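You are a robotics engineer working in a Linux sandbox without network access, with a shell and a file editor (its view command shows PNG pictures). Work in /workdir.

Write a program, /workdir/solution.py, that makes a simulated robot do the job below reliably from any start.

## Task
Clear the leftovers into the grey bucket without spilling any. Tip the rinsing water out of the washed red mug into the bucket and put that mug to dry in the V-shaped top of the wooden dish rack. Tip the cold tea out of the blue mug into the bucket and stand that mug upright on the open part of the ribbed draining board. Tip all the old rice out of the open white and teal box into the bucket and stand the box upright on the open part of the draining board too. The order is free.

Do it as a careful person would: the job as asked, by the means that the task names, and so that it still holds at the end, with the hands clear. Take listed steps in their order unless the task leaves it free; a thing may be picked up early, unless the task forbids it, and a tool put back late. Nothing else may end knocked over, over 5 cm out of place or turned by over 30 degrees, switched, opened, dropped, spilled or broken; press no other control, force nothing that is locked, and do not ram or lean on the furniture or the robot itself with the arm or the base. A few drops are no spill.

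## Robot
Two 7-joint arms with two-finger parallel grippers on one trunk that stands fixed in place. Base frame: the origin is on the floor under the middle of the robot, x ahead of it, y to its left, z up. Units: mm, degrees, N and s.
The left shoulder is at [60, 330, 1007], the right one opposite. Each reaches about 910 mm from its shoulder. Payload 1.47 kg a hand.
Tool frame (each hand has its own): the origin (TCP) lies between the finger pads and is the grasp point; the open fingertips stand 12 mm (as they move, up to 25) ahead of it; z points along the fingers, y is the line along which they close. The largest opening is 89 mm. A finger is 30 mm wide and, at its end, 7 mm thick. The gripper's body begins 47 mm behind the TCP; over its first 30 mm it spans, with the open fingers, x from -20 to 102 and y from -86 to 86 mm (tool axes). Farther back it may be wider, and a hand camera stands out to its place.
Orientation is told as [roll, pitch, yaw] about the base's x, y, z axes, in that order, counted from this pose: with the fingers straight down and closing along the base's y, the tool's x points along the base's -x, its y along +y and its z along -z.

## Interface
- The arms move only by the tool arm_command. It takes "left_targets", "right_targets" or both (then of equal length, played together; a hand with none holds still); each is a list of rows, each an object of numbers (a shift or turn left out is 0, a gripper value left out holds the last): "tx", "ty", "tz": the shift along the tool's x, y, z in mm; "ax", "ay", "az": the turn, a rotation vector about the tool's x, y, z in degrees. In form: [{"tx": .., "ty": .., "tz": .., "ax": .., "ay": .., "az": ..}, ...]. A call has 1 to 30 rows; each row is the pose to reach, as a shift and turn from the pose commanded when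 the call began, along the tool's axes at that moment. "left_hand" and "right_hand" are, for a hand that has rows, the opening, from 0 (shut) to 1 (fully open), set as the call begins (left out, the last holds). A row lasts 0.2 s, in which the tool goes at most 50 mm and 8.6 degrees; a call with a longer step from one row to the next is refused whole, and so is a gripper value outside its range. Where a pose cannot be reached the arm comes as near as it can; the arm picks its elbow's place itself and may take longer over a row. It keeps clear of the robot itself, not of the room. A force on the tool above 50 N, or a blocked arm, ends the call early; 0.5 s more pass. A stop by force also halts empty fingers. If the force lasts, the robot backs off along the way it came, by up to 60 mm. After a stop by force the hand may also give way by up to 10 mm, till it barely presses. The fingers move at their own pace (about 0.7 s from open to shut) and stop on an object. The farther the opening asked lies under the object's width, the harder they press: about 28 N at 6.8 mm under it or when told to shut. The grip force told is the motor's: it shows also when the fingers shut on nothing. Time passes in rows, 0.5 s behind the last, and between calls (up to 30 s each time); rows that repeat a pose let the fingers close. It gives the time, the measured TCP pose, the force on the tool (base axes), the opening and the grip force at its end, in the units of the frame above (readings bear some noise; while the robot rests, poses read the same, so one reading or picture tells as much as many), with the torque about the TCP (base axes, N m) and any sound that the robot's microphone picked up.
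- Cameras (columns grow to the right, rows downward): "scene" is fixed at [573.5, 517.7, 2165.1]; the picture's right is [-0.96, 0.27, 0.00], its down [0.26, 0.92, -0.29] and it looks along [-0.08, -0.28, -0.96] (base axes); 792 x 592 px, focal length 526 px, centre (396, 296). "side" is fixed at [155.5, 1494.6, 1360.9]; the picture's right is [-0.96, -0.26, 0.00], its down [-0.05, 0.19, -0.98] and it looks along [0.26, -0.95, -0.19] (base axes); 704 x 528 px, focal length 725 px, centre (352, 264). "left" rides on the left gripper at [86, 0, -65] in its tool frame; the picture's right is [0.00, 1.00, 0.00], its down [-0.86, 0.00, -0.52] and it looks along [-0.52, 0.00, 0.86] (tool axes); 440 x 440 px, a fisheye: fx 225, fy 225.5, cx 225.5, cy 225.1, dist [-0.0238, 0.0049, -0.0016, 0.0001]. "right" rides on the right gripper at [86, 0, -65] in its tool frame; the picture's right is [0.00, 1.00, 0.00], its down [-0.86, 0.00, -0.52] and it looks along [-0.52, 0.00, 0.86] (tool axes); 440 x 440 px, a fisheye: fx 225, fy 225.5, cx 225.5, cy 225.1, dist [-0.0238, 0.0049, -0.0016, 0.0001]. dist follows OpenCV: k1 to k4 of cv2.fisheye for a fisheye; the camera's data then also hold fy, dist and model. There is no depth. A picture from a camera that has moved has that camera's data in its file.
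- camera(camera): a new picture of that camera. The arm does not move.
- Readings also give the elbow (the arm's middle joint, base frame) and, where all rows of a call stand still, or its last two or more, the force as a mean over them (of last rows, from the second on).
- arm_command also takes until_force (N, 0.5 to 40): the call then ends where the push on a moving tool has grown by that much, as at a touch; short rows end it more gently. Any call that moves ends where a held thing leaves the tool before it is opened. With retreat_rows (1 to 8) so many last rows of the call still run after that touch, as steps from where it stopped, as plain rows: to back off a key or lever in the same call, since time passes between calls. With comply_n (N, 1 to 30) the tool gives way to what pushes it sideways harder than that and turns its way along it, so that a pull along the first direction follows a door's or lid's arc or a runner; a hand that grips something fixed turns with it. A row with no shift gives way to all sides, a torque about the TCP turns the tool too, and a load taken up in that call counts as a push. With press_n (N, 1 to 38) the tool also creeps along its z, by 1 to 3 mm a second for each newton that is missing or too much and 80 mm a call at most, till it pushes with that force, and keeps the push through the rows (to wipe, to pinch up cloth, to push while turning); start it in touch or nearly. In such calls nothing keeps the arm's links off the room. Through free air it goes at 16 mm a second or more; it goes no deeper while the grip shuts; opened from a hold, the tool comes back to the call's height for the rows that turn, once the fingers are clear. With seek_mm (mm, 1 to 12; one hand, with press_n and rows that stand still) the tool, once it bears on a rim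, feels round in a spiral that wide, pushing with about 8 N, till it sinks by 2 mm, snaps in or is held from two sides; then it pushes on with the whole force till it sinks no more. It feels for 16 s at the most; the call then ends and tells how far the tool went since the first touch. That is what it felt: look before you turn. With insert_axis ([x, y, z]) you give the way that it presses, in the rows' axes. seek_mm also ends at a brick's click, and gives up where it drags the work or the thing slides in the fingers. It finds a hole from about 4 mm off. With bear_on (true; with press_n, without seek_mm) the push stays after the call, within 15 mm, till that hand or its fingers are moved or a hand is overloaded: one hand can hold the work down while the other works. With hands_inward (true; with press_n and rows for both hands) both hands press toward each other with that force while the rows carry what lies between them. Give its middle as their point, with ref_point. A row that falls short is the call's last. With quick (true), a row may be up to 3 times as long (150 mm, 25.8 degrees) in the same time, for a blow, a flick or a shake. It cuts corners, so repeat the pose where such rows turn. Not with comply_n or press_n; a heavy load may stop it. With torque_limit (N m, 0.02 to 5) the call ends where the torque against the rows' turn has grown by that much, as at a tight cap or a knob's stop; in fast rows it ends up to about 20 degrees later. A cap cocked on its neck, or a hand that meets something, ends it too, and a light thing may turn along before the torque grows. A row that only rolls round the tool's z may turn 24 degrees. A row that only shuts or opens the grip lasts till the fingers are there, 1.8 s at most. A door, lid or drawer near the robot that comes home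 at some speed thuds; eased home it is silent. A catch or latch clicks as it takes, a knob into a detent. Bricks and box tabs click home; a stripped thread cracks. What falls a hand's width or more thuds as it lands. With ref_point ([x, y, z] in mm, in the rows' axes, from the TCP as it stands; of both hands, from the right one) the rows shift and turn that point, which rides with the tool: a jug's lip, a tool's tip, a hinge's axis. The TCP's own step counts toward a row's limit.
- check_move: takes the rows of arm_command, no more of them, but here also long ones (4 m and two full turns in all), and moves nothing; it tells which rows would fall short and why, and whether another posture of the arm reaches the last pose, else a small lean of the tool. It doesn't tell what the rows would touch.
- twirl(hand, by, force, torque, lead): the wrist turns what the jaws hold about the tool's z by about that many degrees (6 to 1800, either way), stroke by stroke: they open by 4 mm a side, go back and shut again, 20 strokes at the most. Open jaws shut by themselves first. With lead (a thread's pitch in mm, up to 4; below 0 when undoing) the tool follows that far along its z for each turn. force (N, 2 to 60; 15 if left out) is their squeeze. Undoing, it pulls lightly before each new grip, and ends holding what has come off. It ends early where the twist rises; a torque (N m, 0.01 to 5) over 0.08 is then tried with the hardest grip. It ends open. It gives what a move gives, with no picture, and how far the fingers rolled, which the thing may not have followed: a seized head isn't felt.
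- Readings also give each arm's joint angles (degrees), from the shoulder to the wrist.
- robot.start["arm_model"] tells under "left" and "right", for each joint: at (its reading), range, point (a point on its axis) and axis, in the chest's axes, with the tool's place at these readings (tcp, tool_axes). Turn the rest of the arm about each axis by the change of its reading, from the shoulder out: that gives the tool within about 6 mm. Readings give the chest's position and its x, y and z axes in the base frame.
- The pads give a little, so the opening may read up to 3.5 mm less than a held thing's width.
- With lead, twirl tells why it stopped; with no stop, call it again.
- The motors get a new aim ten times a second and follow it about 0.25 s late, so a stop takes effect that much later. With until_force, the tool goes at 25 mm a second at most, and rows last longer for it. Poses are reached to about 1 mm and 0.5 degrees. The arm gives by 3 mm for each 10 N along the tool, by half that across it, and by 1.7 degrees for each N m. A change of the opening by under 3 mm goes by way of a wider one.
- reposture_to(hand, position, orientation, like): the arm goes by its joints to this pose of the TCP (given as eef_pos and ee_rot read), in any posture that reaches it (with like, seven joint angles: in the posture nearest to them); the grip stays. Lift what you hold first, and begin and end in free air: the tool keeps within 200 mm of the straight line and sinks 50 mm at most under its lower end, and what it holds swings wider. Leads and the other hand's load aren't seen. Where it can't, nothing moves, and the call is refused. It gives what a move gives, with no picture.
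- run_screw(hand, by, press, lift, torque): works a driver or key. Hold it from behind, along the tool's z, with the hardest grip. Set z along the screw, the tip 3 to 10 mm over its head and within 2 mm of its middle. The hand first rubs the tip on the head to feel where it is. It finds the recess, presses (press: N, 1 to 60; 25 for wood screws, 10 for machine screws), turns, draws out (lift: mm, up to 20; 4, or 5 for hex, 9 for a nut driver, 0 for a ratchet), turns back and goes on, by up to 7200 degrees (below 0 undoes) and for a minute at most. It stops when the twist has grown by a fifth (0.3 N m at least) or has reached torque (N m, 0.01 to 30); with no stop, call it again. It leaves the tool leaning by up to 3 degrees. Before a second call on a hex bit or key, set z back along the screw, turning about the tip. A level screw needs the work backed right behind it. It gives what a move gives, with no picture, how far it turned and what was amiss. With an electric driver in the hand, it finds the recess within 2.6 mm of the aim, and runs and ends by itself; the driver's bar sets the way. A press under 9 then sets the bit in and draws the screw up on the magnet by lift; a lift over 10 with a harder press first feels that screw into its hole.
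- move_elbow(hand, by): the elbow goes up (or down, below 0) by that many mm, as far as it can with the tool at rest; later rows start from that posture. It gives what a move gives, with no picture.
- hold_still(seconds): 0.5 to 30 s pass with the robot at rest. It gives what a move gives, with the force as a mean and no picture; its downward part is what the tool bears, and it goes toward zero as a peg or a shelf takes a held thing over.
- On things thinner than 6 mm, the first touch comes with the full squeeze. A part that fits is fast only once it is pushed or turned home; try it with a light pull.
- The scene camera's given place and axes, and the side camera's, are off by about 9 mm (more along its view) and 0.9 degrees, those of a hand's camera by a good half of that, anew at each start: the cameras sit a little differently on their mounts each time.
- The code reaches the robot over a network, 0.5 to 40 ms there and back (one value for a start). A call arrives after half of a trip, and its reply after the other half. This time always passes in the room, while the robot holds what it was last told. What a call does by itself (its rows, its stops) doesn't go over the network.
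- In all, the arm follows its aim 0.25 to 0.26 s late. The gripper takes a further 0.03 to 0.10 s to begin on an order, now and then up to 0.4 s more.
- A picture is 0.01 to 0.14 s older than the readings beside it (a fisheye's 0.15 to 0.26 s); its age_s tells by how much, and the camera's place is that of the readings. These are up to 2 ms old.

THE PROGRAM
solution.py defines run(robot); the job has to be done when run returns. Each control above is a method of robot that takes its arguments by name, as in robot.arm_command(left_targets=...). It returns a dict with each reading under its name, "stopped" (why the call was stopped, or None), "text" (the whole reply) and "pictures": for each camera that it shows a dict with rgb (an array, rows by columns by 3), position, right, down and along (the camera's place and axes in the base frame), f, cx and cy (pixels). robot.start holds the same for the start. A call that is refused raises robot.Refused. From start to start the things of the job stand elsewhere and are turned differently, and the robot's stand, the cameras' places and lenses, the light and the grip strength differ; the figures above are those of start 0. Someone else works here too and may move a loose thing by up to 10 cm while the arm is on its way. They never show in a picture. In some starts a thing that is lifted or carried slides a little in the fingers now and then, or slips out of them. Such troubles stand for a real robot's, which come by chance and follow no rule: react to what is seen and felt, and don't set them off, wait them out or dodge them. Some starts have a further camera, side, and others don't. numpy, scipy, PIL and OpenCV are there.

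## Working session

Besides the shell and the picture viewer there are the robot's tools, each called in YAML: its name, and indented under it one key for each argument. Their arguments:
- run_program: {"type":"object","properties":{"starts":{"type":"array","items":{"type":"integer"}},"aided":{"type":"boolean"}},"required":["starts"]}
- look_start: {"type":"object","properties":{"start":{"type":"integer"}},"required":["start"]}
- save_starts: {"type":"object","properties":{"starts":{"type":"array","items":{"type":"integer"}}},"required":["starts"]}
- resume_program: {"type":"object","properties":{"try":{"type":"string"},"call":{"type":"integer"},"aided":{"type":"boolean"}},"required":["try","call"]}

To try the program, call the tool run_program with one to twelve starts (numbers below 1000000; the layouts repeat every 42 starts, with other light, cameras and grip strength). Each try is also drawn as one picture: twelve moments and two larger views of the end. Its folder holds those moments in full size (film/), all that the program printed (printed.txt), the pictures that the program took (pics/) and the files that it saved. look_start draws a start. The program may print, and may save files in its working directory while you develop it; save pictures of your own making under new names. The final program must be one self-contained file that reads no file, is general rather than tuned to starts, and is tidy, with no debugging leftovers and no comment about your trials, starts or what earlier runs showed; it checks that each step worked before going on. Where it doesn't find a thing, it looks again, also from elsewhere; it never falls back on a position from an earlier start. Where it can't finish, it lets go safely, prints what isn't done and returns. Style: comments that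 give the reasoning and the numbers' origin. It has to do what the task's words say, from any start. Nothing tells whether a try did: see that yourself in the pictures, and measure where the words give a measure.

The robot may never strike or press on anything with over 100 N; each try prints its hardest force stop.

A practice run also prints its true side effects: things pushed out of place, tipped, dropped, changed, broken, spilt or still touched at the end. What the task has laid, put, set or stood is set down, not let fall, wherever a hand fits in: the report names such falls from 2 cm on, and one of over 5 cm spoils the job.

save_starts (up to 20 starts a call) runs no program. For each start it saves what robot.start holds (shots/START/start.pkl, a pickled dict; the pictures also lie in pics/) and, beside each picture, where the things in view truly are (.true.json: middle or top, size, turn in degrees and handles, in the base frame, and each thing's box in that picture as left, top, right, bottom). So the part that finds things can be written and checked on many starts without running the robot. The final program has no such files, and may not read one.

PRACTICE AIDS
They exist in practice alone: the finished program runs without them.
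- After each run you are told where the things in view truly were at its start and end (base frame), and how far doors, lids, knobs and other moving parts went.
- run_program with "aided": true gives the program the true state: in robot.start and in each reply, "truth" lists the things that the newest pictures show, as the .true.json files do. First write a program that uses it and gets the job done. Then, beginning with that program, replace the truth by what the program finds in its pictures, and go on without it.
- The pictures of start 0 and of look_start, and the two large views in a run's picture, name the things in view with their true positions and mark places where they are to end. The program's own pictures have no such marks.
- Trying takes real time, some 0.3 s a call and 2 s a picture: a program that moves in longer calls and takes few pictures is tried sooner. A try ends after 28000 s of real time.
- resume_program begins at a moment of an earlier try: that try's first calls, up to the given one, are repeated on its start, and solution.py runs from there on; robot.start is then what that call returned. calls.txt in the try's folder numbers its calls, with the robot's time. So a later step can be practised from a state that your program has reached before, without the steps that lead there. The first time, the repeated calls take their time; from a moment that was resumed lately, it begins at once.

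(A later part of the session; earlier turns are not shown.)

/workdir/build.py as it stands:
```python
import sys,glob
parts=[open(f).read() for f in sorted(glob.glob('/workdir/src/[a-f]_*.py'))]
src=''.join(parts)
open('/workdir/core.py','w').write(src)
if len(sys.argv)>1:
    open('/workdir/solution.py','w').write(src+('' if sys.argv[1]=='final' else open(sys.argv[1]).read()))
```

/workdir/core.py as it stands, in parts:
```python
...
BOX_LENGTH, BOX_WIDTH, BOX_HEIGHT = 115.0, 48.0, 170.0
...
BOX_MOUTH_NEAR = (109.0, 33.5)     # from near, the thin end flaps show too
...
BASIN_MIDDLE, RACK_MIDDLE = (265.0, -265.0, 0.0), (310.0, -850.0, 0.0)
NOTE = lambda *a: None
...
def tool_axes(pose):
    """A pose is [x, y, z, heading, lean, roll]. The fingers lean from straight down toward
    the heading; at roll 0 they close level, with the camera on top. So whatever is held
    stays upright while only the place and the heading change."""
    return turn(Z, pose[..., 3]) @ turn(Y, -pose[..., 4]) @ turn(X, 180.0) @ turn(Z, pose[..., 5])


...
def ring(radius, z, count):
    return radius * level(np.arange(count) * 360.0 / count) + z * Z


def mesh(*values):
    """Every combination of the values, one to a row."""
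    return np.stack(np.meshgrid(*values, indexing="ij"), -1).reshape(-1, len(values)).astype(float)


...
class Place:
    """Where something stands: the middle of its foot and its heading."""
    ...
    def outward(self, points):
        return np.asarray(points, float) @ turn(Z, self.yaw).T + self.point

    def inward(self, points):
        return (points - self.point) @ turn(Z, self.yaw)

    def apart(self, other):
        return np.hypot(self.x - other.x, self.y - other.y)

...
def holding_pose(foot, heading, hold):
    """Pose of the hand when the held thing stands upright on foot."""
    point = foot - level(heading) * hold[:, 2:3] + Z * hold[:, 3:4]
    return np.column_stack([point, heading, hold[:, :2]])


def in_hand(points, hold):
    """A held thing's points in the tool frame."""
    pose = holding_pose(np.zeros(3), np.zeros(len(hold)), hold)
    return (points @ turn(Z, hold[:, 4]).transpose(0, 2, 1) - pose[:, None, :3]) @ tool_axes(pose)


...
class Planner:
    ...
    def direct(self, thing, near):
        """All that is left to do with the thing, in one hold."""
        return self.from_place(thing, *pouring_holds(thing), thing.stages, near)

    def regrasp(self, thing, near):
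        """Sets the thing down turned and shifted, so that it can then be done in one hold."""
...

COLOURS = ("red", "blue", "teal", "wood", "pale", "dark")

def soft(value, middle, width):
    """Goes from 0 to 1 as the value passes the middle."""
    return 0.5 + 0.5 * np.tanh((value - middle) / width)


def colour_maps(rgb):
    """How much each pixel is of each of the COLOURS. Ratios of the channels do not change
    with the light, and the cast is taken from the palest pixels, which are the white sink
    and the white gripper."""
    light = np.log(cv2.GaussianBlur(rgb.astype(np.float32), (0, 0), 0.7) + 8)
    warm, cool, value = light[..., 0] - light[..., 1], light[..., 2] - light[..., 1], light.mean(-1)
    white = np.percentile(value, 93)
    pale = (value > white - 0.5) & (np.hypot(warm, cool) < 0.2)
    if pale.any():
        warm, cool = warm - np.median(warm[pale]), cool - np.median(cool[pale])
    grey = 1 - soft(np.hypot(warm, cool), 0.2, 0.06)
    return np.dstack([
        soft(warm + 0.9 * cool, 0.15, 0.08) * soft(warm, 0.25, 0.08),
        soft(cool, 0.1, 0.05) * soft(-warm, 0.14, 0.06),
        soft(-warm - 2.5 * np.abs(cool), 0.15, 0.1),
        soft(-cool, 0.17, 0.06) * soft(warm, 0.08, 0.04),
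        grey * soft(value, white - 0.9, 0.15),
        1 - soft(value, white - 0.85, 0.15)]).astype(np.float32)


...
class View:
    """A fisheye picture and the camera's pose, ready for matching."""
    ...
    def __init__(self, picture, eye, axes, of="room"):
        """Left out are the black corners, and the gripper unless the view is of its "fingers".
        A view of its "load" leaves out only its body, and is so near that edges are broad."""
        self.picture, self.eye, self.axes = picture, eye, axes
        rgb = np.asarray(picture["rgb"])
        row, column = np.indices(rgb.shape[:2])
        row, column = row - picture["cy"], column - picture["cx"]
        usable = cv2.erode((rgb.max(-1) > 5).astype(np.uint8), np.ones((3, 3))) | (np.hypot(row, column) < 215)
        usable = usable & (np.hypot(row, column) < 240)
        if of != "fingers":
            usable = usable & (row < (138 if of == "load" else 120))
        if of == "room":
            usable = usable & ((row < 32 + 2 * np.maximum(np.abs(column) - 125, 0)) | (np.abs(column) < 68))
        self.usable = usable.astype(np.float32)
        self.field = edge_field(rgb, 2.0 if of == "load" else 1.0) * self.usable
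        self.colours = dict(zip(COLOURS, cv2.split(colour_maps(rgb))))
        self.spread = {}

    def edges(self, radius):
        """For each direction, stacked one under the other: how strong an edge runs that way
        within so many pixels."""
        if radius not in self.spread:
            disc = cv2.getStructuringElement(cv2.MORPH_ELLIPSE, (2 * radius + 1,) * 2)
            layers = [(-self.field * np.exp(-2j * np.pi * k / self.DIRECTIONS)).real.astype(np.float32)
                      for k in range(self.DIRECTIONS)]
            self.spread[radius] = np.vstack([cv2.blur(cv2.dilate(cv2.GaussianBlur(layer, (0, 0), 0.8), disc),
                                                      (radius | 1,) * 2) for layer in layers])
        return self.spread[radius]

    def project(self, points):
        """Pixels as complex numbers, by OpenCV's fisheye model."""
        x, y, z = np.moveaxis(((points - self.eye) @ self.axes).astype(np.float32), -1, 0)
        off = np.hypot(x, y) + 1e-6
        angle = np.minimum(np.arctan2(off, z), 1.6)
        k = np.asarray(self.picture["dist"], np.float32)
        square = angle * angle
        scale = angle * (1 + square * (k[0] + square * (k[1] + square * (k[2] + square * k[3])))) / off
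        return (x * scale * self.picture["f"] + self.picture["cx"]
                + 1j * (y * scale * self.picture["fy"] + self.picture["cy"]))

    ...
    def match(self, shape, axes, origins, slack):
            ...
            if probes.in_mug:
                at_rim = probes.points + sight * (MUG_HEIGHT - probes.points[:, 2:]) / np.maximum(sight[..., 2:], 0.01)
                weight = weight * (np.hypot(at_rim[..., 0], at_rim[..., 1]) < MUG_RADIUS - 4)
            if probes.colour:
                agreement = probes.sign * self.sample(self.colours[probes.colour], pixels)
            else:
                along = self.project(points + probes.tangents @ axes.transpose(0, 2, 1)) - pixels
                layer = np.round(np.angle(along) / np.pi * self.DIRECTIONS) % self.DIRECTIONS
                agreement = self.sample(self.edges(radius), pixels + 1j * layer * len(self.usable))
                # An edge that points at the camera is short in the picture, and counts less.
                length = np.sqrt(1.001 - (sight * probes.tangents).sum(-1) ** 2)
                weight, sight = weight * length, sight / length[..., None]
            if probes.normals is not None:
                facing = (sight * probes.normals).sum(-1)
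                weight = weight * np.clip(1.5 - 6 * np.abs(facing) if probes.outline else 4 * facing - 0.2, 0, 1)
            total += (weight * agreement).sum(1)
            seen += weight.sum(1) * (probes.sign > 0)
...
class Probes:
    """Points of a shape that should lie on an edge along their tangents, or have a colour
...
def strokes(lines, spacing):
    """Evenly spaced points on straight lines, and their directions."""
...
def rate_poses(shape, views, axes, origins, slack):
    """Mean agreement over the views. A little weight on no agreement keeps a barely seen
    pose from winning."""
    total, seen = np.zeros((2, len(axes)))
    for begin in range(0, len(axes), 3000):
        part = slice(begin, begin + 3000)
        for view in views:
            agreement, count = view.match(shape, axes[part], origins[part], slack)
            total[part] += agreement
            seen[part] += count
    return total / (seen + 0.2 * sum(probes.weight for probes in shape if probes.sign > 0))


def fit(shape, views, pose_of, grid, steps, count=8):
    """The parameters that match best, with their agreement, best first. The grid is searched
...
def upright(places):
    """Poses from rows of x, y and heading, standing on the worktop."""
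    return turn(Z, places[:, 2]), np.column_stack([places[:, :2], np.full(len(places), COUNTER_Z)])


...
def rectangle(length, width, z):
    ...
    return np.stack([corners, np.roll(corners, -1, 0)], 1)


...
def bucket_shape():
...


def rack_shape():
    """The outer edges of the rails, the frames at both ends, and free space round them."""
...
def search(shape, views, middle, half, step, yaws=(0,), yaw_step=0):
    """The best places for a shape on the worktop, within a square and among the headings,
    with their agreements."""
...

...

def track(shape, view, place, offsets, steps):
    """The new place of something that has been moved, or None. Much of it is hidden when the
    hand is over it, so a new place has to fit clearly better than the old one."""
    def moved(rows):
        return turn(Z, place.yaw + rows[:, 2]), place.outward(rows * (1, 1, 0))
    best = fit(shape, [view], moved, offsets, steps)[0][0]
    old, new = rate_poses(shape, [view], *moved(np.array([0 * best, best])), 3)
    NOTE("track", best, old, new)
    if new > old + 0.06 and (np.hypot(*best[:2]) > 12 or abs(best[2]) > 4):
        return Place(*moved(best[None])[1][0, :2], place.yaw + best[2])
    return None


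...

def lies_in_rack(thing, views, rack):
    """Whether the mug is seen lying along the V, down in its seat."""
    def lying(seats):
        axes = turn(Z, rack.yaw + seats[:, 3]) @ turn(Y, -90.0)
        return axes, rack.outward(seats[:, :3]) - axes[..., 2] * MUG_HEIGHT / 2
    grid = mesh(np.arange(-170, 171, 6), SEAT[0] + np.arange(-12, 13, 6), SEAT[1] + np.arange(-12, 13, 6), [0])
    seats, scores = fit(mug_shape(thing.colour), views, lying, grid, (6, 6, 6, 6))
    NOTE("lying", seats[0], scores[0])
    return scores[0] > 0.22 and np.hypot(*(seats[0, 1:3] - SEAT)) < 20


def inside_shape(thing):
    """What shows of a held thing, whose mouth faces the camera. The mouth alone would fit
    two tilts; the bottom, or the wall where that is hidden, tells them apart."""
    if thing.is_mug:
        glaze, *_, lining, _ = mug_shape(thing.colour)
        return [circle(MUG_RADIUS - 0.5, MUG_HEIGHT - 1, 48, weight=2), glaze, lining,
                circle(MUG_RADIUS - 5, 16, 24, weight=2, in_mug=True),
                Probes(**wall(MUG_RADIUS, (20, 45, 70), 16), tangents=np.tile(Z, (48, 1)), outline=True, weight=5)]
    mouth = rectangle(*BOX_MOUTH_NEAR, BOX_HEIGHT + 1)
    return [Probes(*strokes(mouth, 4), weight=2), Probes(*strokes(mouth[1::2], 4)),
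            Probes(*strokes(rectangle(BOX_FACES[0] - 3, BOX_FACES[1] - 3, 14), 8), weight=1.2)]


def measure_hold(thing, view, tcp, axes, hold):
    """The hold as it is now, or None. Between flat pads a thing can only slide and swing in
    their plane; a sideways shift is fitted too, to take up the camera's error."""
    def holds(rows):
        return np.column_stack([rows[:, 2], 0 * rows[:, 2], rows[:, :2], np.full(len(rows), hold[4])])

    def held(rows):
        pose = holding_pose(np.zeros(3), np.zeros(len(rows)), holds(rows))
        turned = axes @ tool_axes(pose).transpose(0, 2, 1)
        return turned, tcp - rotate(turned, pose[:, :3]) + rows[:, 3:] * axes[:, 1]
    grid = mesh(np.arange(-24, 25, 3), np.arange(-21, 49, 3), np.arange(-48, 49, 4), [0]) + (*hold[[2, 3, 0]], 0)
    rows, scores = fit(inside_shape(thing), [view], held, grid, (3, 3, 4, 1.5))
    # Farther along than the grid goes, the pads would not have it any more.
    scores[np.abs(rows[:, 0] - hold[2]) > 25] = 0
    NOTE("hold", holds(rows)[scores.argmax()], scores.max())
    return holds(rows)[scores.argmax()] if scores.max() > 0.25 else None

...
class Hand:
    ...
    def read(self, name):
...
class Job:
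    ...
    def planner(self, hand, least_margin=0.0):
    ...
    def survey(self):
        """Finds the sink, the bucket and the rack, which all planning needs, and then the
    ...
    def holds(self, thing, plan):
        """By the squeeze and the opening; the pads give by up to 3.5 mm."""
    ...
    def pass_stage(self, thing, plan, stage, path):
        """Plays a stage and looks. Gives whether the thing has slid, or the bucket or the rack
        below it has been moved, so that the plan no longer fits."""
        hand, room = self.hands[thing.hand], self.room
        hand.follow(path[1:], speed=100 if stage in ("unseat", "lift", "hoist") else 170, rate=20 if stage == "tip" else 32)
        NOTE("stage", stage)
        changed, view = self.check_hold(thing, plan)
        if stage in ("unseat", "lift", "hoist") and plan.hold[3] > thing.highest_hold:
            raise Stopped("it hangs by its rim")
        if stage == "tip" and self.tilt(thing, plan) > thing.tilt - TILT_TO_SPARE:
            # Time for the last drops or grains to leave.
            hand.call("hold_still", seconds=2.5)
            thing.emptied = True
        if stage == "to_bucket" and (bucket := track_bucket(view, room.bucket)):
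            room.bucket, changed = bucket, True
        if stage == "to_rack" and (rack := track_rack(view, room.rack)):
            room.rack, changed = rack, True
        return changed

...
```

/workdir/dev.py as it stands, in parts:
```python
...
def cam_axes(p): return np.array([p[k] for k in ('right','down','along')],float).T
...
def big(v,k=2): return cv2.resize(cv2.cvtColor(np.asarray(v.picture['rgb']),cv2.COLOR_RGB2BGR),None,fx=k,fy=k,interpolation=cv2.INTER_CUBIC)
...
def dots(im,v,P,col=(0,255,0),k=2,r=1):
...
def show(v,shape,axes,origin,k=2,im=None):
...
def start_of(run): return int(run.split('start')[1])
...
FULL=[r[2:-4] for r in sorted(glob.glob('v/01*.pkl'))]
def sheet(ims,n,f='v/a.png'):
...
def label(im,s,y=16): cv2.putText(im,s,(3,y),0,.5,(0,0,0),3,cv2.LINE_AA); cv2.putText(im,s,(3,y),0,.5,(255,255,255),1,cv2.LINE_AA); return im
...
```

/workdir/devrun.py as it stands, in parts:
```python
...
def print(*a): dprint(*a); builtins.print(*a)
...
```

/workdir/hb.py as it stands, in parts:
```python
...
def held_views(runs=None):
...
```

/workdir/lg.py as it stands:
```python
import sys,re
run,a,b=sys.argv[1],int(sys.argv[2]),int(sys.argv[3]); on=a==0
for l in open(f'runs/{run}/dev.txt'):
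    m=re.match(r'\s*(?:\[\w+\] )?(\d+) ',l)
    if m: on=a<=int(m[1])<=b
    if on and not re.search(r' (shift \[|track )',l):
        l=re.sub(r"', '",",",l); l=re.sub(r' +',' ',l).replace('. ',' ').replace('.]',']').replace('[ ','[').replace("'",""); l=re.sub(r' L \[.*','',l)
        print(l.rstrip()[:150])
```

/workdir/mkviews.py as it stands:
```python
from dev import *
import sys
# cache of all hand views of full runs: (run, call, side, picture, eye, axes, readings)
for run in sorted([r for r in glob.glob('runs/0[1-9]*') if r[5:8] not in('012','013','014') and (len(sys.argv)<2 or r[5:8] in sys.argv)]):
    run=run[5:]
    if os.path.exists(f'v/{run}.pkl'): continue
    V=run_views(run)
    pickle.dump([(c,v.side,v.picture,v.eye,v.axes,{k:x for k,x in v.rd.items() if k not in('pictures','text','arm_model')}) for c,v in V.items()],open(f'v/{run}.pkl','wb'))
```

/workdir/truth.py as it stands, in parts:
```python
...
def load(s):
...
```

```bash
cd /workdir && cat > mem.py <<'E'
import pickle,resource,time,sys,core
from core import *
log=pickle.load(open('runs/017_start16/log.pkl','rb'))[:60]
def rss(w): print(w,resource.getrusage(0).ru_maxrss//1024,'MB',f'{time.process_time():.0f}s')
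class R:
    start=log[0][2]; Refused=KeyError; i=0
    def __getattr__(s,n):
        def f(**k): R.i+=1; assert log[R.i][0]==n; return log[R.i][2]
        return f
core.NOTE=lambda *a: print(a[0],*[(round(float(x.x),1),round(float(x.y),1),round(float(x.yaw),1)) if isinstance(x,Place) else x if isinstance(x,str) else np.round(x,2) for x in a[1:]],end=' | ')
rss('load'); j=Job(R()); j.survey(); rss('\nsurvey')
h=j.hands['right']; j.planner(h,.12).regrasp(j.room.things[0],h.q); rss('regrasp')
h=j.hands['left']; j.planner(h,.12).direct(j.room.things[1],h.q); rss('direct'); j.planner(h,.12).regrasp(j.room.things[2],h.q); rss('regrasp box')
E
python3 mem.py; python3 - <<'E'
def sub(p,*pairs):
    s=open(p).read()
    for a,b in pairs:
        assert s.count(a)==1,(p,a,s.count(a))
        s=s.replace(a,b)
    open(p,'w').write(s)
sub('/workdir/src/d_see.py',('''        within so many pixels."""''','''        within so many pixels. To save memory, -1 to 1 are kept as the bytes 0 to 254."""'''),
('''            self.spread[radius] = np.vstack([cv2.blur(cv2.dilate(cv2.GaussianBlur(layer, (0, 0), 0.8), disc),
                                                      (radius | 1,) * 2) for layer in layers])
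''','''            layers = [cv2.dilate(cv2.GaussianBlur(layer, (0, 0), 0.8), disc) for layer in layers]
            self.spread[radius] = np.vstack([cv2.convertScaleAbs(cv2.blur(layer, (radius | 1,) * 2), alpha=127, beta=127)
                                             for layer in layers])
'''),
('''pixels + 1j * layer * len(self.usable))''','''pixels + 1j * layer * len(self.usable)) / 127 - 1'''),
('''range(0, len(axes), 3000):
        part = slice(begin, begin + 3000)''','''range(0, len(axes), 1000):
        part = slice(begin, begin + 1000)'''),
('''COLOURS = ("red", "blue", "teal", "wood", "pale", "dark")''','''COLOURS = ("red", "blue", "teal", "wood", "dark")'''),
('''    grey = 1 - soft(np.hypot(warm, cool), 0.2, 0.06)
''',''),
('''        grey * soft(value, white - 0.9, 0.15),
''',''))
E
grep -n '"pale"' src/*; python3 build.py && python3 mem.py
```

```text
load 110 MB 1s
shift [-1.12  3.1  -0.6 ] 0.72 | shift [ 2.43  0.94 -0.75] 0.71 | sink (260.9, 407.8, -0.2) 0.77 | bucket (493.7, 134.8, 0.0) 0.4 | rack (570.1, -448.0, -11.4) 0.51 | find red mug (474.4, -161.7, 109.5) 0.46 3.6 2.36 | find blue mug (270.7, 566.5, 79.5) 0.43 1.37 1.37 | find rice box (410.9, 565.3, 104.3) 0.46 | 
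survey 584 MB 40s
regrasp 584 MB 59s
direct 584 MB 63s
regrasp box 584 MB 87s
load 110 MB 1s
shift [-1.12  3.1  -0.6 ] 0.72 | shift [ 2.43  0.94 -0.9 ] 0.71 | sink (260.9, 407.8, -0.2) 0.77 | bucket (493.5, 135.2, 0.0) 0.4 | rack (570.5, -448.0, -11.2) 0.51 | find red mug (474.4, -161.7, 109.5) 0.46 3.6 2.36 | find blue mug (270.7, 566.5, 79.5) 0.43 1.37 1.37 | find rice box (410.9, 565.3, 104.3) 0.46 | 
survey 280 MB 42s
regrasp 280 MB 58s
direct 280 MB 63s
regrasp box 280 MB 85s
```

```bash
cd /workdir && python3 build.py devrun.py; rm -rf runs/017_start{15,17,18,19,20,21,22,23,24}; python3 held.py 017_start16; python3 lg.py 017_start16 125 260 | grep -v "stage"
```

```text
134 t350 find rice box (409.6,561.5,104.2) 0.35
140 t368 hold [70.5 0 32.6 123.5 180 ] 0.41
143 t376 hold [69.2 0 34.2 125.8 180 ] 0.43
146 t386 hold [69.8 0 33.5 124 180 ] 0.47
146 t386 replan (to_bucket,tip,right,to_board,stand) -0.74
149 t396 hold [69.5 0 33.9 124.1 180 ] 0.51
149 t396 replan (to_bucket,tip,right,to_board,stand) -0.03
152 t408 hold [114.3 0 38.9 172.8 180 ] 0.46
The rice box has moved in the fingers.
152 t408 replan (to_bucket,tip,right,to_board,stand) None
152 t408 replan (right,shift,stand) None
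Stopped with the rice box: there is no way on in this hold
 [moved] 159 fragrant rice box [410 553 1040] 103.0 44 -> [434 509 989] 101.0 0
162 t444 find rice box (404.9,516.9,21.9) 0.16
167 t456 find rice box (440.6,505.5,101.8) 0.45
167 t456 plan rice box [70 0 30 122 0] -0.26 [take,unseat,lift,to_bucket,tip,right,to_board,stand]
176 t486 find rice box (432.6,510.5,101.8) 0.42
182 t504 hold [70.3 0 30.5 123.5 0 ] 0.49
185 t511 hold [70 0 30.9 123.9 0 ] 0.49
188 t522 hold [69.9 0 31.2 124.2 0 ] 0.51
188 t522 replan (to_bucket,tip,right,to_board,stand) 0.10
191 t532 hold [69.4 0 31.8 124.6 0 ] 0.52
197 t555 hold [69.7 0 24.8 121.5 0 ] 0.55
204 t578 hold [70 0 31.3 124 0 ] 0.50
207 t586 hold [69.3 0 31.9 124.8 0 ] 0.50
209 t597 down [-0.6 0.7 0.6] 47.0 88.9
214 t607 find rice box (452.5,-117.5,165.0) 0.35
The red mug is emptied and in its place.
The blue mug is emptied and in its place.
The rice box is emptied and in its place.
```

```bash
cd /workdir && python3 mkviews.py 016 017; grep -h " track " runs/01[567]*/dev.txt | awk '{ $2=""; print }' | tr -s ' ' | cut -c1-44 | paste - - - | head -20; cat > x1.py <<'E'
from hb import *
import core
ims=[]
for v in held_views(['017_start16']):
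    if v.call in(146,149,152):
        t=v.thing
        def ov(hold):
            pose=holding_pose(np.zeros(3),np.zeros(1),hold[None]); T=v.ax@tool_axes(pose)[0].T
            return show(v,inside_shape(t),T,v.tcp-T@pose[0,:3],k=1)
        ims+=[label(big(v,1),str(v.call))]
        if v.call==152: ims+=[ov(np.array([70,0,33,124,180.])),ov(np.array([114.3,0,38.9,172.8,180]))]
        if v.call==149: last=v
im=big(last,1); st,room=load(16); dots(im,last,room.bucket.point+ring(133,98,60),k=1); ims.append(im)
sheet(ims,3)
E
python3 x1.py
```

```text
74 track [10.2 2. 0. ] 0.52 0.58	85 track [0. 1.9 1.6] 0.31 0.34	261 track [10.9 3.1 0. ] 0.51 0.55
329 track [ 4.9 -2.4 0. ] 0.43 0.47	332 track [ 18.8 -13.2 0. ] 0.39 0.45	80 track [-0.8 4.8 0. ] 0.55 0.56
91 track [ 0. 9. -0.2] 0.18 0.32	120 track [ 7.7 -3.2 0. ] 0.51 0.57	162 track [11. 17.9 0. ] 0.33 0.36
92 track [13.2 5.7 0. ] 0.51 0.59	95 track [-1.9 -4.9 0. ] 0.54 0.54	106 track [0. 5.1 1.9] 0.28 0.31
291 track [ 0.9 -1.3 0. ] 0.56 0.56	250 track [15.8 -3. 0. ] 0.47 0.54	253 track [2.1 0.8 0. ] 0.52 0.52
293 track [-18.6 8.8 0. ] 0.39 0.40	296 track [-22. 9.7 0. ] 0.37 0.42	77 track [9.3 0.1 0. ] 0.51 0.56
89 track [0. 2.1 1.1] 0.28 0.30	93 track [0. 1.9 0.1] 0.36 0.37	102 track [0. 2.1 0.6] 0.35 0.36
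114 track [0. 2.1 1.2] 0.31 0.33	151 track [ 7.3 -3. 0. ] 0.51 0.53	202 track [ 8.2 -2.6 0. ] 0.36 0.38
81 track [11.8 6.7 0. ] 0.53 0.59	109 track [ 6.4 -3.1 0. ] 0.52 0.57	120 track [0. 3.1 0.2] 0.32 0.35
154 track [ 2.3 -2.9 0. ] 0.56 0.56	196 track [-2.7 2.9 0. ] 0.40 0.41	88 track [15.8 -4.7 0. ] 0.42 0.54
91 track [-7.6 9.9 0. ] 0.49 0.55	103 track [0. 2.9 1. ] 0.30 0.31	139 track [-11. 1.1 0. ] 0.52 0.51
184 track [ 9.2 -7.5 0. ] 0.20 0.31	55 track [7. 5.2 0. ] 0.47 0.51	66 track [0. 9. 1.6] 0.13 0.34
97 track [16. 8.4 0. ] 0.45 0.54	100 track [-7.3 -0.9 0. ] 0.51 0.52	146 track [88.7 95.9 0. ] 0.22 0.35
149 track [-81.4 -84.6 0. ] 0.12 0.31	152 track [ -8.3 -23.6 0. ] 0.19 0.37	188 track [-4.3 15.8 0. ] 0.23 0.34
191 track [-2.2 -1.3 0. ] 0.30 0.32		
```

View /workdir/v/a.png

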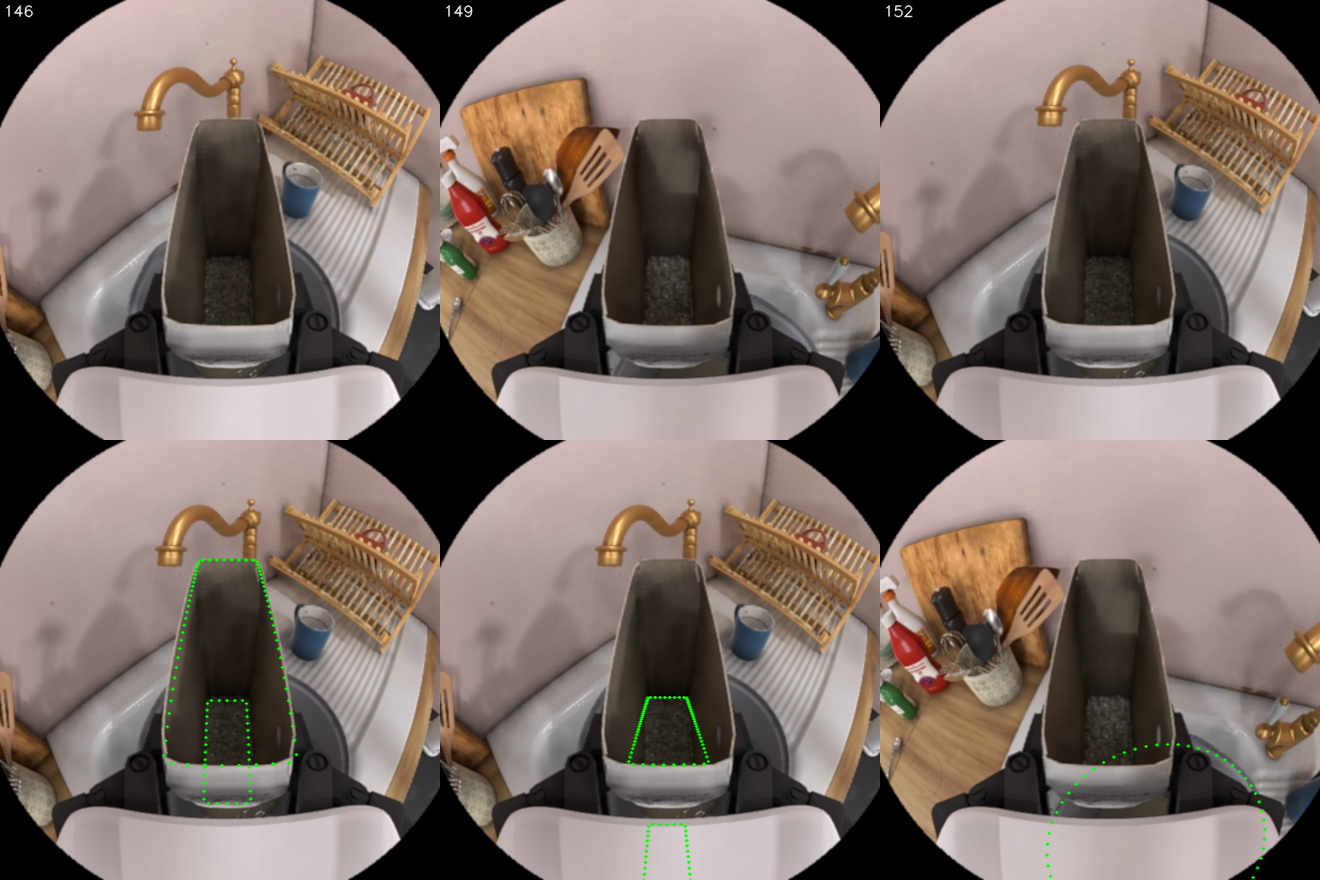

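```bash
cd /workdir && python3 - <<'E'
import pickle,numpy as np,collections
from truth import *
C=collections.Counter(); B=[]
for s in range(32):
    st,room=load(s); p=st['pictures']['scene']; B.append(room.sink.inward(room.bucket.point)[:2]-BASIN_MIDDLE[:2])
    if s%4==0 or 'dist' in p: print(s,np.round(p['position']),np.round(p['along'],2),round(p['f']),np.shape(p['rgb']),p.get('model'),p.get('dist'))
print(np.min(B,0),np.max(B,0)); print(p.keys())
E
ls runs/016_start11/film | head -20
```

```text
0 [ 574.  518. 2165.] [-0.08 -0.28 -0.96] 526 (592, 792, 3) None None
4 [ 365.  348. 2214.] [ 0.02 -0.21 -0.98] 456 (592, 792, 3) None None
8 [ 436.  490. 2179.] [ 0.02 -0.29 -0.96] 505 (592, 792, 3) None None
12 [ 446.  379. 2196.] [-0.07 -0.21 -0.98] 555 (592, 792, 3) None None
16 [ 357.  384. 2230.] [ 0.05 -0.23 -0.97] 465 (592, 792, 3) None None
20 [ 492.  -13. 2261.] [-0.01  0.03 -1.  ] 641 (592, 792, 3) None None
24 [ 403.  326. 2189.] [-0.02 -0.23 -0.97] 561 (592, 792, 3) None None
28 [ 380.  308. 2180.] [ 0.07 -0.2  -0.98] 480 (592, 792, 3) None None
[-20. -18.] [28. 16.]
dict_keys(['position', 'right', 'down', 'along', 'f', 'cx', 'cy', 'age_s', 'rgb'])
00_0s.png
01_22s.png
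02_68s.png
03_94s.png
04_114s.png
05_142s.png
06_171s.png
07_221s.png
08_271s.png
09_341s.png
10_413s.png
11_506s.png
```

```bash
cd /workdir && python3 - <<'E'
def sub(p,*pairs):
    s=open(p).read()
    for a,b in pairs:
        assert s.count(a)==1,(p,a,s.count(a))
        s=s.replace(a,b)
    open(p,'w').write(s)
sub('src/d_see.py',('''        usable = cv2.erode((rgb.max(-1) > 5).astype(np.uint8), np.ones((3, 3))) | (np.hypot(row, column) < 215)
        usable = usable & (np.hypot(row, column) < 240)
        if of != "fingers":
''','''        usable = np.ones(row.shape, bool)
        if of != "scene":
            usable = cv2.erode((rgb.max(-1) > 5).astype(np.uint8), np.ones((3, 3))) | (np.hypot(row, column) < 215)
            usable = usable & (np.hypot(row, column) < 240)
        if of in ("room", "load"):
'''),
('''        k = np.asarray(self.picture["dist"], np.float32)
        square = angle * angle
        scale = angle * (1 + square * (k[0] + square * (k[1] + square * (k[2] + square * k[3])))) / off
        return (x * scale * self.picture["f"] + self.picture["cx"]
                + 1j * (y * scale * self.picture["fy"] + self.picture["cy"]))''',
'''        lens, square = self.picture, angle * angle
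        if lens.get("model") == "fisheye":
            k = np.asarray(lens["dist"], np.float32)
            scale = angle * (1 + square * (k[0] + square * (k[1] + square * (k[2] + square * k[3])))) / off
        else:
            scale = 1 / z
        return x * scale * lens["f"] + lens["cx"] + 1j * (y * scale * lens.get("fy", lens["f"]) + lens["cy"])'''),
('''"""Pixels as complex numbers, by OpenCV's fisheye model."""''','''"""Pixels as complex numbers, by OpenCV's fisheye model or through a pinhole."""'''))
E
python3 build.py; cat > x3.py <<'E'
from dev import *
import core,sys
from PIL import Image
print(load(0)[0]['pictures']['left'].get('model'))
for run in sys.argv[1:]:
    st=pickle.load(open(f'runs/{run}/log.pkl','rb'))[0][2]; p=st['pictures']['scene']; room=load(start_of(run))[1]; out=''; first=None
    for f in [None]+sorted(glob.glob(f'runs/{run}/film/*.png'))[1:]:
        q=p if f is None else dict(p,rgb=np.array(Image.open(f).convert('RGB')))
        v=View(q,np.array(p['position']),cam_axes(p),'scene')
        pl,sc=search(bucket_shape(),[v],room.bucket.point,110,7)
        e=(pl[0].point-room.bucket.point)[:2]
        if first is None: first=e; out+=f'{e.round()} {sc[0]:.2f}:'
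        else: out+=f' {np.linalg.norm(e-first):.0f}({sc[0]*100:.0f})'
    print(run,out)
E
python3 x3.py 016_start11 016_start14 016_start7 017_start16 015_start13 011_start4 011_start8 011_start12 011_start0
```

```text
fisheye
016_start11 [-6. 11.] 0.36: 111(12) 122(11) 122(11) 122(11) 122(11) 122(11) 122(11) 123(11) 53(11) 126(14) 137(11)
016_start14 [ 16. -32.] 0.34: 36(13) 67(13) 67(13) 67(13) 67(13) 67(13) 67(13) 67(13) 62(13) 100(14) 63(14)
016_start7 [21. 12.] 0.37: 33(12) 85(11) 88(9) 101(11) 31(14) 122(9) 38(10) 88(12) 89(13) 89(13) 91(14)
017_start16 [  5. -12.] 0.33: 97(20) 166(23) 166(23) 166(23) 166(23) 106(15) 116(11) 126(15) 117(11) 148(12) 166(21)
015_start13 [2. 8.] 0.39: 98(13) 98(13) 97(13) 97(13) 97(13) 98(14) 97(13) 98(14) 98(14) 98(13) 58(14)
011_start4 [  2. -14.] 0.35: 101(12) 128(10) 128(10) 128(10) 128(10) 128(10) 77(13) 116(12) 102(9) 109(9) 108(9)
011_start8 [ 4. 22.] 0.38: 84(10) 111(12) 163(10) 163(10) 164(10) 167(10) 165(10) 169(14) 153(17) 120(11) 161(10)
011_start12 [-8. -0.] 0.37: 131(18) 131(17) 131(17) 131(17) 131(17) 131(17) 130(17) 131(16) 131(16) 131(16) 131(16)
011_start0 [ -8. -10.] 0.38: 123(14) 123(13) 124(14) 124(13) 124(13) 124(13) 123(13) 123(13) 125(13) 125(11) 127(13)
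```

```bash
cd /workdir && python3 - <<'E'
from dev import *
from PIL import Image
I=[]
for run in ('016_start11','011_start4'):
    st=pickle.load(open(f'runs/{run}/log.pkl','rb'))[0][2]; a=np.array(st['pictures']['scene']['rgb']); f=sorted(glob.glob(f'runs/{run}/film/*.png')); b=np.array(Image.open(f[0]).convert('RGB')); print(a.shape,b.shape)
    I+=[cv2.resize(x[...,::-1],(480,360)) for x in(a,b)]
sheet(I,2)
E
```

```text
(592, 792, 3) (400, 640, 3)
(592, 792, 3) (400, 640, 3)
```

View /workdir/v/a.png

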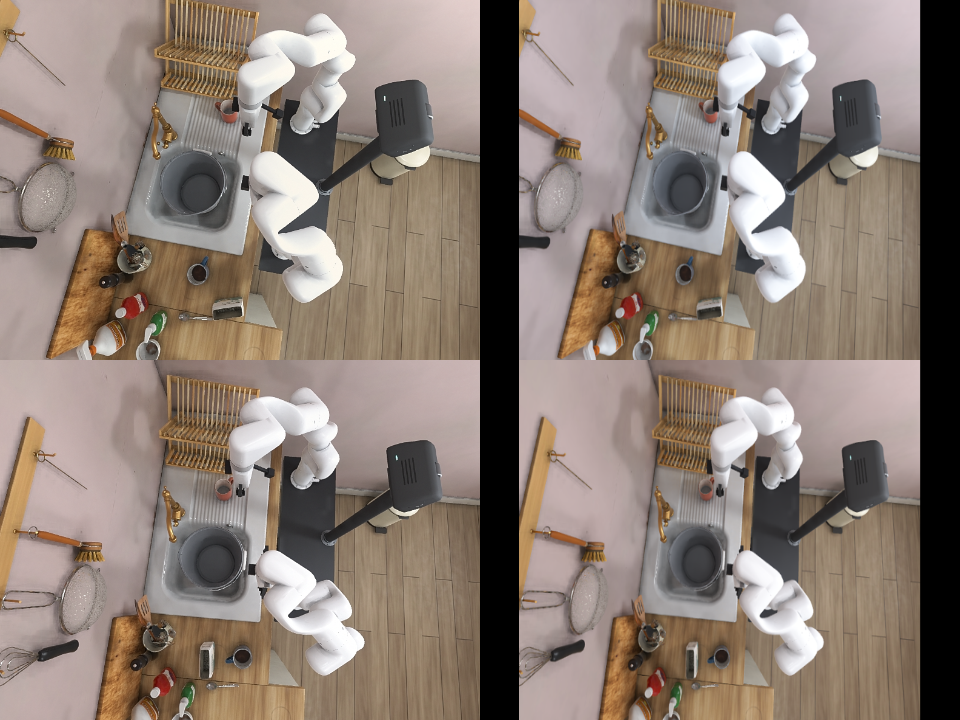

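```bash
cd /workdir && sed -i "s/np.array(Image.open(f).convert('RGB'))/cv2.resize(np.array(Image.open(f).convert('RGB'))[:,52:587],(792,592),interpolation=cv2.INTER_CUBIC)/" x3.py && python3 x3.py 016_start11 016_start14 016_start7 017_start16 015_start13 011_start4 011_start8 011_start12 011_start0
```

```text
fisheye
016_start11 [-6. 11.] 0.36: 4(32) 4(31) 4(31) 4(31) 6(26) 4(30) 4(30) 4(30) 3(24) 4(32) 3(31)
016_start14 [ 16. -32.] 0.34: 3(30) 3(30) 3(31) 3(31) 5(26) 3(31) 3(31) 2(31) 6(24) 3(30) 0(28)
016_start7 [21. 12.] 0.37: 4(32) 4(31) 4(32) 4(32) 4(32) 5(25) 4(31) 4(28) 4(28) 73(25) 1(33)
017_start16 [  5. -12.] 0.33: 3(31) 3(28) 6(22) 12(22) 3(29) 4(30) 12(27) 3(30) 7(19) 6(22) 1(32)
015_start13 [2. 8.] 0.39: 6(33) 7(33) 6(34) 6(33) 6(33) 15(22) 6(33) 8(25) 16(28) 16(23) 0(33)
011_start4 [  2. -14.] 0.35: 1(34) 1(33) 1(33) 1(33) 1(33) 2(33) 3(34) 2(26) 78(21) 19(23) 1(29)
011_start8 [ 4. 22.] 0.38: 2(32) 2(31) 2(32) 2(32) 2(32) 2(32) 2(32) 2(32) 2(30) 11(22) 1(36)
011_start12 [-8. -0.] 0.37: 3(33) 3(33) 3(33) 4(32) 9(26) 4(31) 9(25) 3(32) 3(33) 4(33) 1(34)
011_start0 [ -8. -10.] 0.38: 2(31) 2(32) 10(25) 3(30) 3(30) 2(30) 3(30) 3(30) 92(21) 20(18) 0(36)
```

```bash
cd /workdir && python3 - <<'E'
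def sub(p,*pairs):
    s=open(p).read()
    for a,b in pairs:
        assert s.count(a)==1,(p,a,s.count(a))
        s=s.replace(a,b)
    open(p,'w').write(s)
sub('src/d_see.py',('''        usable = np.ones(row.shape, bool)
        if of != "scene":
            usable = cv2.erode((rgb.max(-1) > 5).astype(np.uint8), np.ones((3, 3))) | (np.hypot(row, column) < 215)
            usable = usable & (np.hypot(row, column) < 240)
        if of in ("room", "load"):
''','''        usable = cv2.erode((rgb.max(-1) > 5).astype(np.uint8), np.ones((3, 3))) | (np.hypot(row, column) < 215)
        usable = usable & (np.hypot(row, column) < 240)
        if of != "fingers":
'''),
('''        if lens.get("model") == "fisheye":
            k = np.asarray(lens["dist"], np.float32)
            scale = angle * (1 + square * (k[0] + square * (k[1] + square * (k[2] + square * k[3])))) / off
        else:
            scale = 1 / z
        return x * scale * lens["f"] + lens["cx"] + 1j * (y * scale * lens.get("fy", lens["f"]) + lens["cy"])''',
'''        k = np.asarray(lens["dist"], np.float32)
        scale = angle * (1 + square * (k[0] + square * (k[1] + square * (k[2] + square * k[3])))) / off
        return x * scale * lens["f"] + lens["cx"] + 1j * (y * scale * lens["fy"] + lens["cy"])'''),
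(" or through a pinhole",""))
s=open('src/d_see.py').read()
a=s.index('def track(shape'); b=s.index('def lies_in_rack')
s=s[:a]+'''def track(shape, view, place, places, steps, least_score, least_shift):
    """The new place of something that has been moved, or None. Much of it is hidden when the
    hand is over it, so a new place has to fit well, and clearly better than the old one."""
    best = fit(shape, [view], upright, places, steps)[0][0]
    old, new = rate_poses(shape, [view], *upright(np.array([(place.x, place.y, place.yaw), best])), 3)
    NOTE("track", best - (place.x, place.y, place.yaw), old, new)
    moved = place.apart(Place(*best)) > least_shift or abs(best[2] - place.yaw) > 4
    return Place(*best) if moved and new > max(old + 0.12, least_score) else None


def track_bucket(view, room):
    """The basin leaves it little room to move in."""
    places = room.sink.outward(BASIN_MIDDLE + mesh(np.arange(-42, 43, 7), np.arange(-77, 78, 7), [0])) * (1, 1, 0)
    return track(bucket_shape(), view, room.bucket, places, (7, 7, 0), 0.42, 20)


def track_rack(view, rack):
    """From just over the V its ends are out of sight, and a shift along it does no harm."""
    offsets = mesh([0], np.arange(-105, 106, 5), np.arange(-20, 21, 2))
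    places = np.column_stack([rack.outward(offsets)[:, :2], rack.yaw + offsets[:, 2]])
    return track(rack_shape(), view, rack, places, (0, 5, 2), 0.25, 12)


'''+s[b:]
a=s.index('    grid = mesh(np.arange(-24, 25, 3)')
s=s[:a]+'''    before, steps = np.array([[*hold[[2, 3, 0]], 0]]), (3, 3, 4, 1.5)
    grid = before + mesh(np.arange(-24, 25, 3), np.arange(-21, 49, 3), np.arange(-48, 49, 4), [0])
    shape = inside_shape(thing)
    rows, scores = map(np.concatenate, zip(fit(shape, [view], held, before, steps, 1), fit(shape, [view], held, grid, steps)))
    # A thing's inner edges can mimic its mouth, so a big change has to fit clearly better.
    # And farther along than the grid goes, the pads would not have it any more.
    change = np.abs(rows - before)
    pick = (scores - np.minimum(change.max(1) / 200, 0.12) - (change[:, 0] > 25)).argmax()
    NOTE("hold", holds(rows)[pick], scores[pick], scores[0], scores[1])
    return holds(rows)[pick] if scores[pick] > 0.25 else None
'''
s=s.replace('''    return [Probes(*strokes(mouth, 4), weight=2), Probes(*strokes(mouth[1::2], 4)),
''','''    around = strokes(rectangle(*np.add(BOX_MOUTH_NEAR, 12), BOX_HEIGHT + 1), 8)[0]
    return [Probes(*strokes(mouth, 4), weight=2), Probes(*strokes(mouth[1::2], 4)),
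            Probes(around, colour="dark", sign=-1, weight=W[0]),
''').replace("def inside_shape","W=[0]\ndef inside_shape")
open('src/d_see.py','w').write(s)
sub('src/f_job.py',("track_bucket(view, room.bucket)","track_bucket(view, room)"))
E
python3 build.py; cat > x2.py <<'E'
from hb import *
import core,sys
notes=[]; core.NOTE=lambda *a: notes.append(a)
kind=sys.argv[1]
for w in sys.argv[2:]:
  core.W[:]=eval(w+','); bad=[]; E=[]; big_=[]
  for v in held_views([r for r in FULL if r[:3] not in('010',)]):
    if v.thing.is_mug!=(kind=='mug'): continue
    x=v.t; core.measure_hold(v.thing,v,v.tcp,v.ax,v.hold); _,h,sc,s0,s1=notes[-1]
    c,top=in_hand(np.array([(19,0,47.5),(19,0,48.5)] if kind=='mug' else [(0,0,85),(0,0,86.)]),h[None])[0]@v.ax.T+v.tcp; e=(c-x['centre'])@v.ax; tilt=np.degrees(np.arccos(min((top-c)[2],1)))
    tag=f"{v.run[1:3]}-{v.run[9:]}c{v.call} l{v.hold[0]:.0f} {(h-v.hold)[[0,2,3]].round().astype(int)} {sc:.2f}/{s0:.2f}/{s1:.2f} t{tilt:.0f}/{x['tilt']}"
    if np.abs(e[[0,2]]).max()>6.5 or abs(tilt-x['tilt'])>5 or sc<.25: bad.append(tag+f' e{e.round()}')
    else:
        E.append((sc,np.abs(e[[0,2]]).max(),abs(tilt-x['tilt'])))
        if s1>s0+.02: big_.append(f'{s1-s0:.2f}({np.abs(h-v.hold).max():.0f})')
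  print(w,len(E),np.mean(E,0).round(2).tolist(),np.min(E,0)[0].round(2),len(bad),*bad[:8],'\n far better:',*big_,sep='  ',flush=True)
E
export OMP_NUM_THREADS=1; (python3 x2.py box 0 1.5 > o1.txt 2>&1 &  python3 x2.py mug 0 > o2.txt 2>&1; wait; cat o1.txt o2.txt)
```

```text
0  77  [0.49, 2.65, 0.86]  0.3  13  11-11c149 l70 [ 44  -4 -15] 0.40/0.13/0.40 t45/39 e[51. 21. 11.]  15-14c506 l10 [ 8 -8  0] 0.36/0.33/0.40 t8/1 e[-15.  -0.  -8.]  15-14c509 l10 [ 8 -8  1] 0.36/0.33/0.40 t8/1 e[-15.  -0.  -8.]  15-14c512 l10 [ 8 -8  0] 0.37/0.34/0.40 t8/0 e[-15.   0.  -8.]  15-14c515 l10 [ 8 -8  0] 0.36/0.33/0.40 t8/1 e[-15.   0.  -8.]  15-14c521 l10 [ 8 -9  1] 0.39/0.36/0.41 t70/78 e[-15.   0.  -8.]  15-14c524 l10 [ 8 -8  1] 0.39/0.30/0.42 t59/68 e[-15.  -0.  -8.]  15-14c527 l10 [ 9 -8 -2] 0.37/0.35/0.41 t59/68 e[-15.   1. -11.]  
 far better:  0.19(9)  0.04(2)  0.09(2)  0.04(5)  0.04(8)  0.03(9)  0.04(5)
1.5  72  [0.43, 2.73, 0.97]  0.28  18  11-11c149 l70 [ 44  -9 -18] 0.33/0.07/0.33 t45/39 e[56. 21.  7.]  15-14c457 l0 [ 15 -14 -13] 0.36/0.27/0.36 t15/0 e[-24.   0. -13.]  15-14c461 l0 [ 15 -13 -14] 0.36/0.28/0.36 t15/0 e[-24.  -0. -13.]  15-14c503 l10 [ 4 -5 -2] 0.26/0.26/0.35 t4/1 e[-9. -0. -4.]  15-14c506 l10 [ 8 -8  1] 0.29/0.29/0.36 t8/1 e[-16.  -0.  -8.]  15-14c509 l10 [ 24 -20  -9] 0.37/0.22/0.37 t24/1 e[-30.  -0. -30.]  15-14c512 l10 [ 8 -8  0] 0.29/0.29/0.36 t8/0 e[-15.   0.  -8.]  15-14c515 l10 [ 24 -20  -9] 0.37/0.19/0.37 t24/1 e[-31.   0. -30.]  
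 far better:  0.03(5)  0.03(6)  0.06(4)  0.13(10)  0.04(6)  0.04(5)
0  171  [0.44, 1.36, 0.82]  0.31  0  
 far better:  0.15(35)  0.23(39)  0.33(59)  0.22(52)  0.33(57)  0.27(59)  0.33(57)  0.26(57)
```

```bash
cd /workdir && cat > x1.py <<'E'
from hb import *
import core
ims=[]; seen=set()
for v in held_views(['015_start14','011_start11','011_start12']):
    if v.thing.is_mug: continue
    key=(v.run,tuple(v.hold[[0,2]]))
    if key in seen and (v.run,v.call)!=('011_start11',149): continue
    seen.add(key); t=v.thing
    pose=holding_pose(np.zeros(3),np.zeros(1),v.hold[None]); T=v.ax@tool_axes(pose)[0].T
    sh=inside_shape(t); del sh[2]
    ims.append(label(show(v,sh,T,v.tcp-T@pose[0,:3],k=1)[:400],f'{v.run[1:]} {v.call} {v.hold[[0,2,3]]}'))
sheet(ims[:9],3)
E
python3 x1.py
```

```text
(no output)
```

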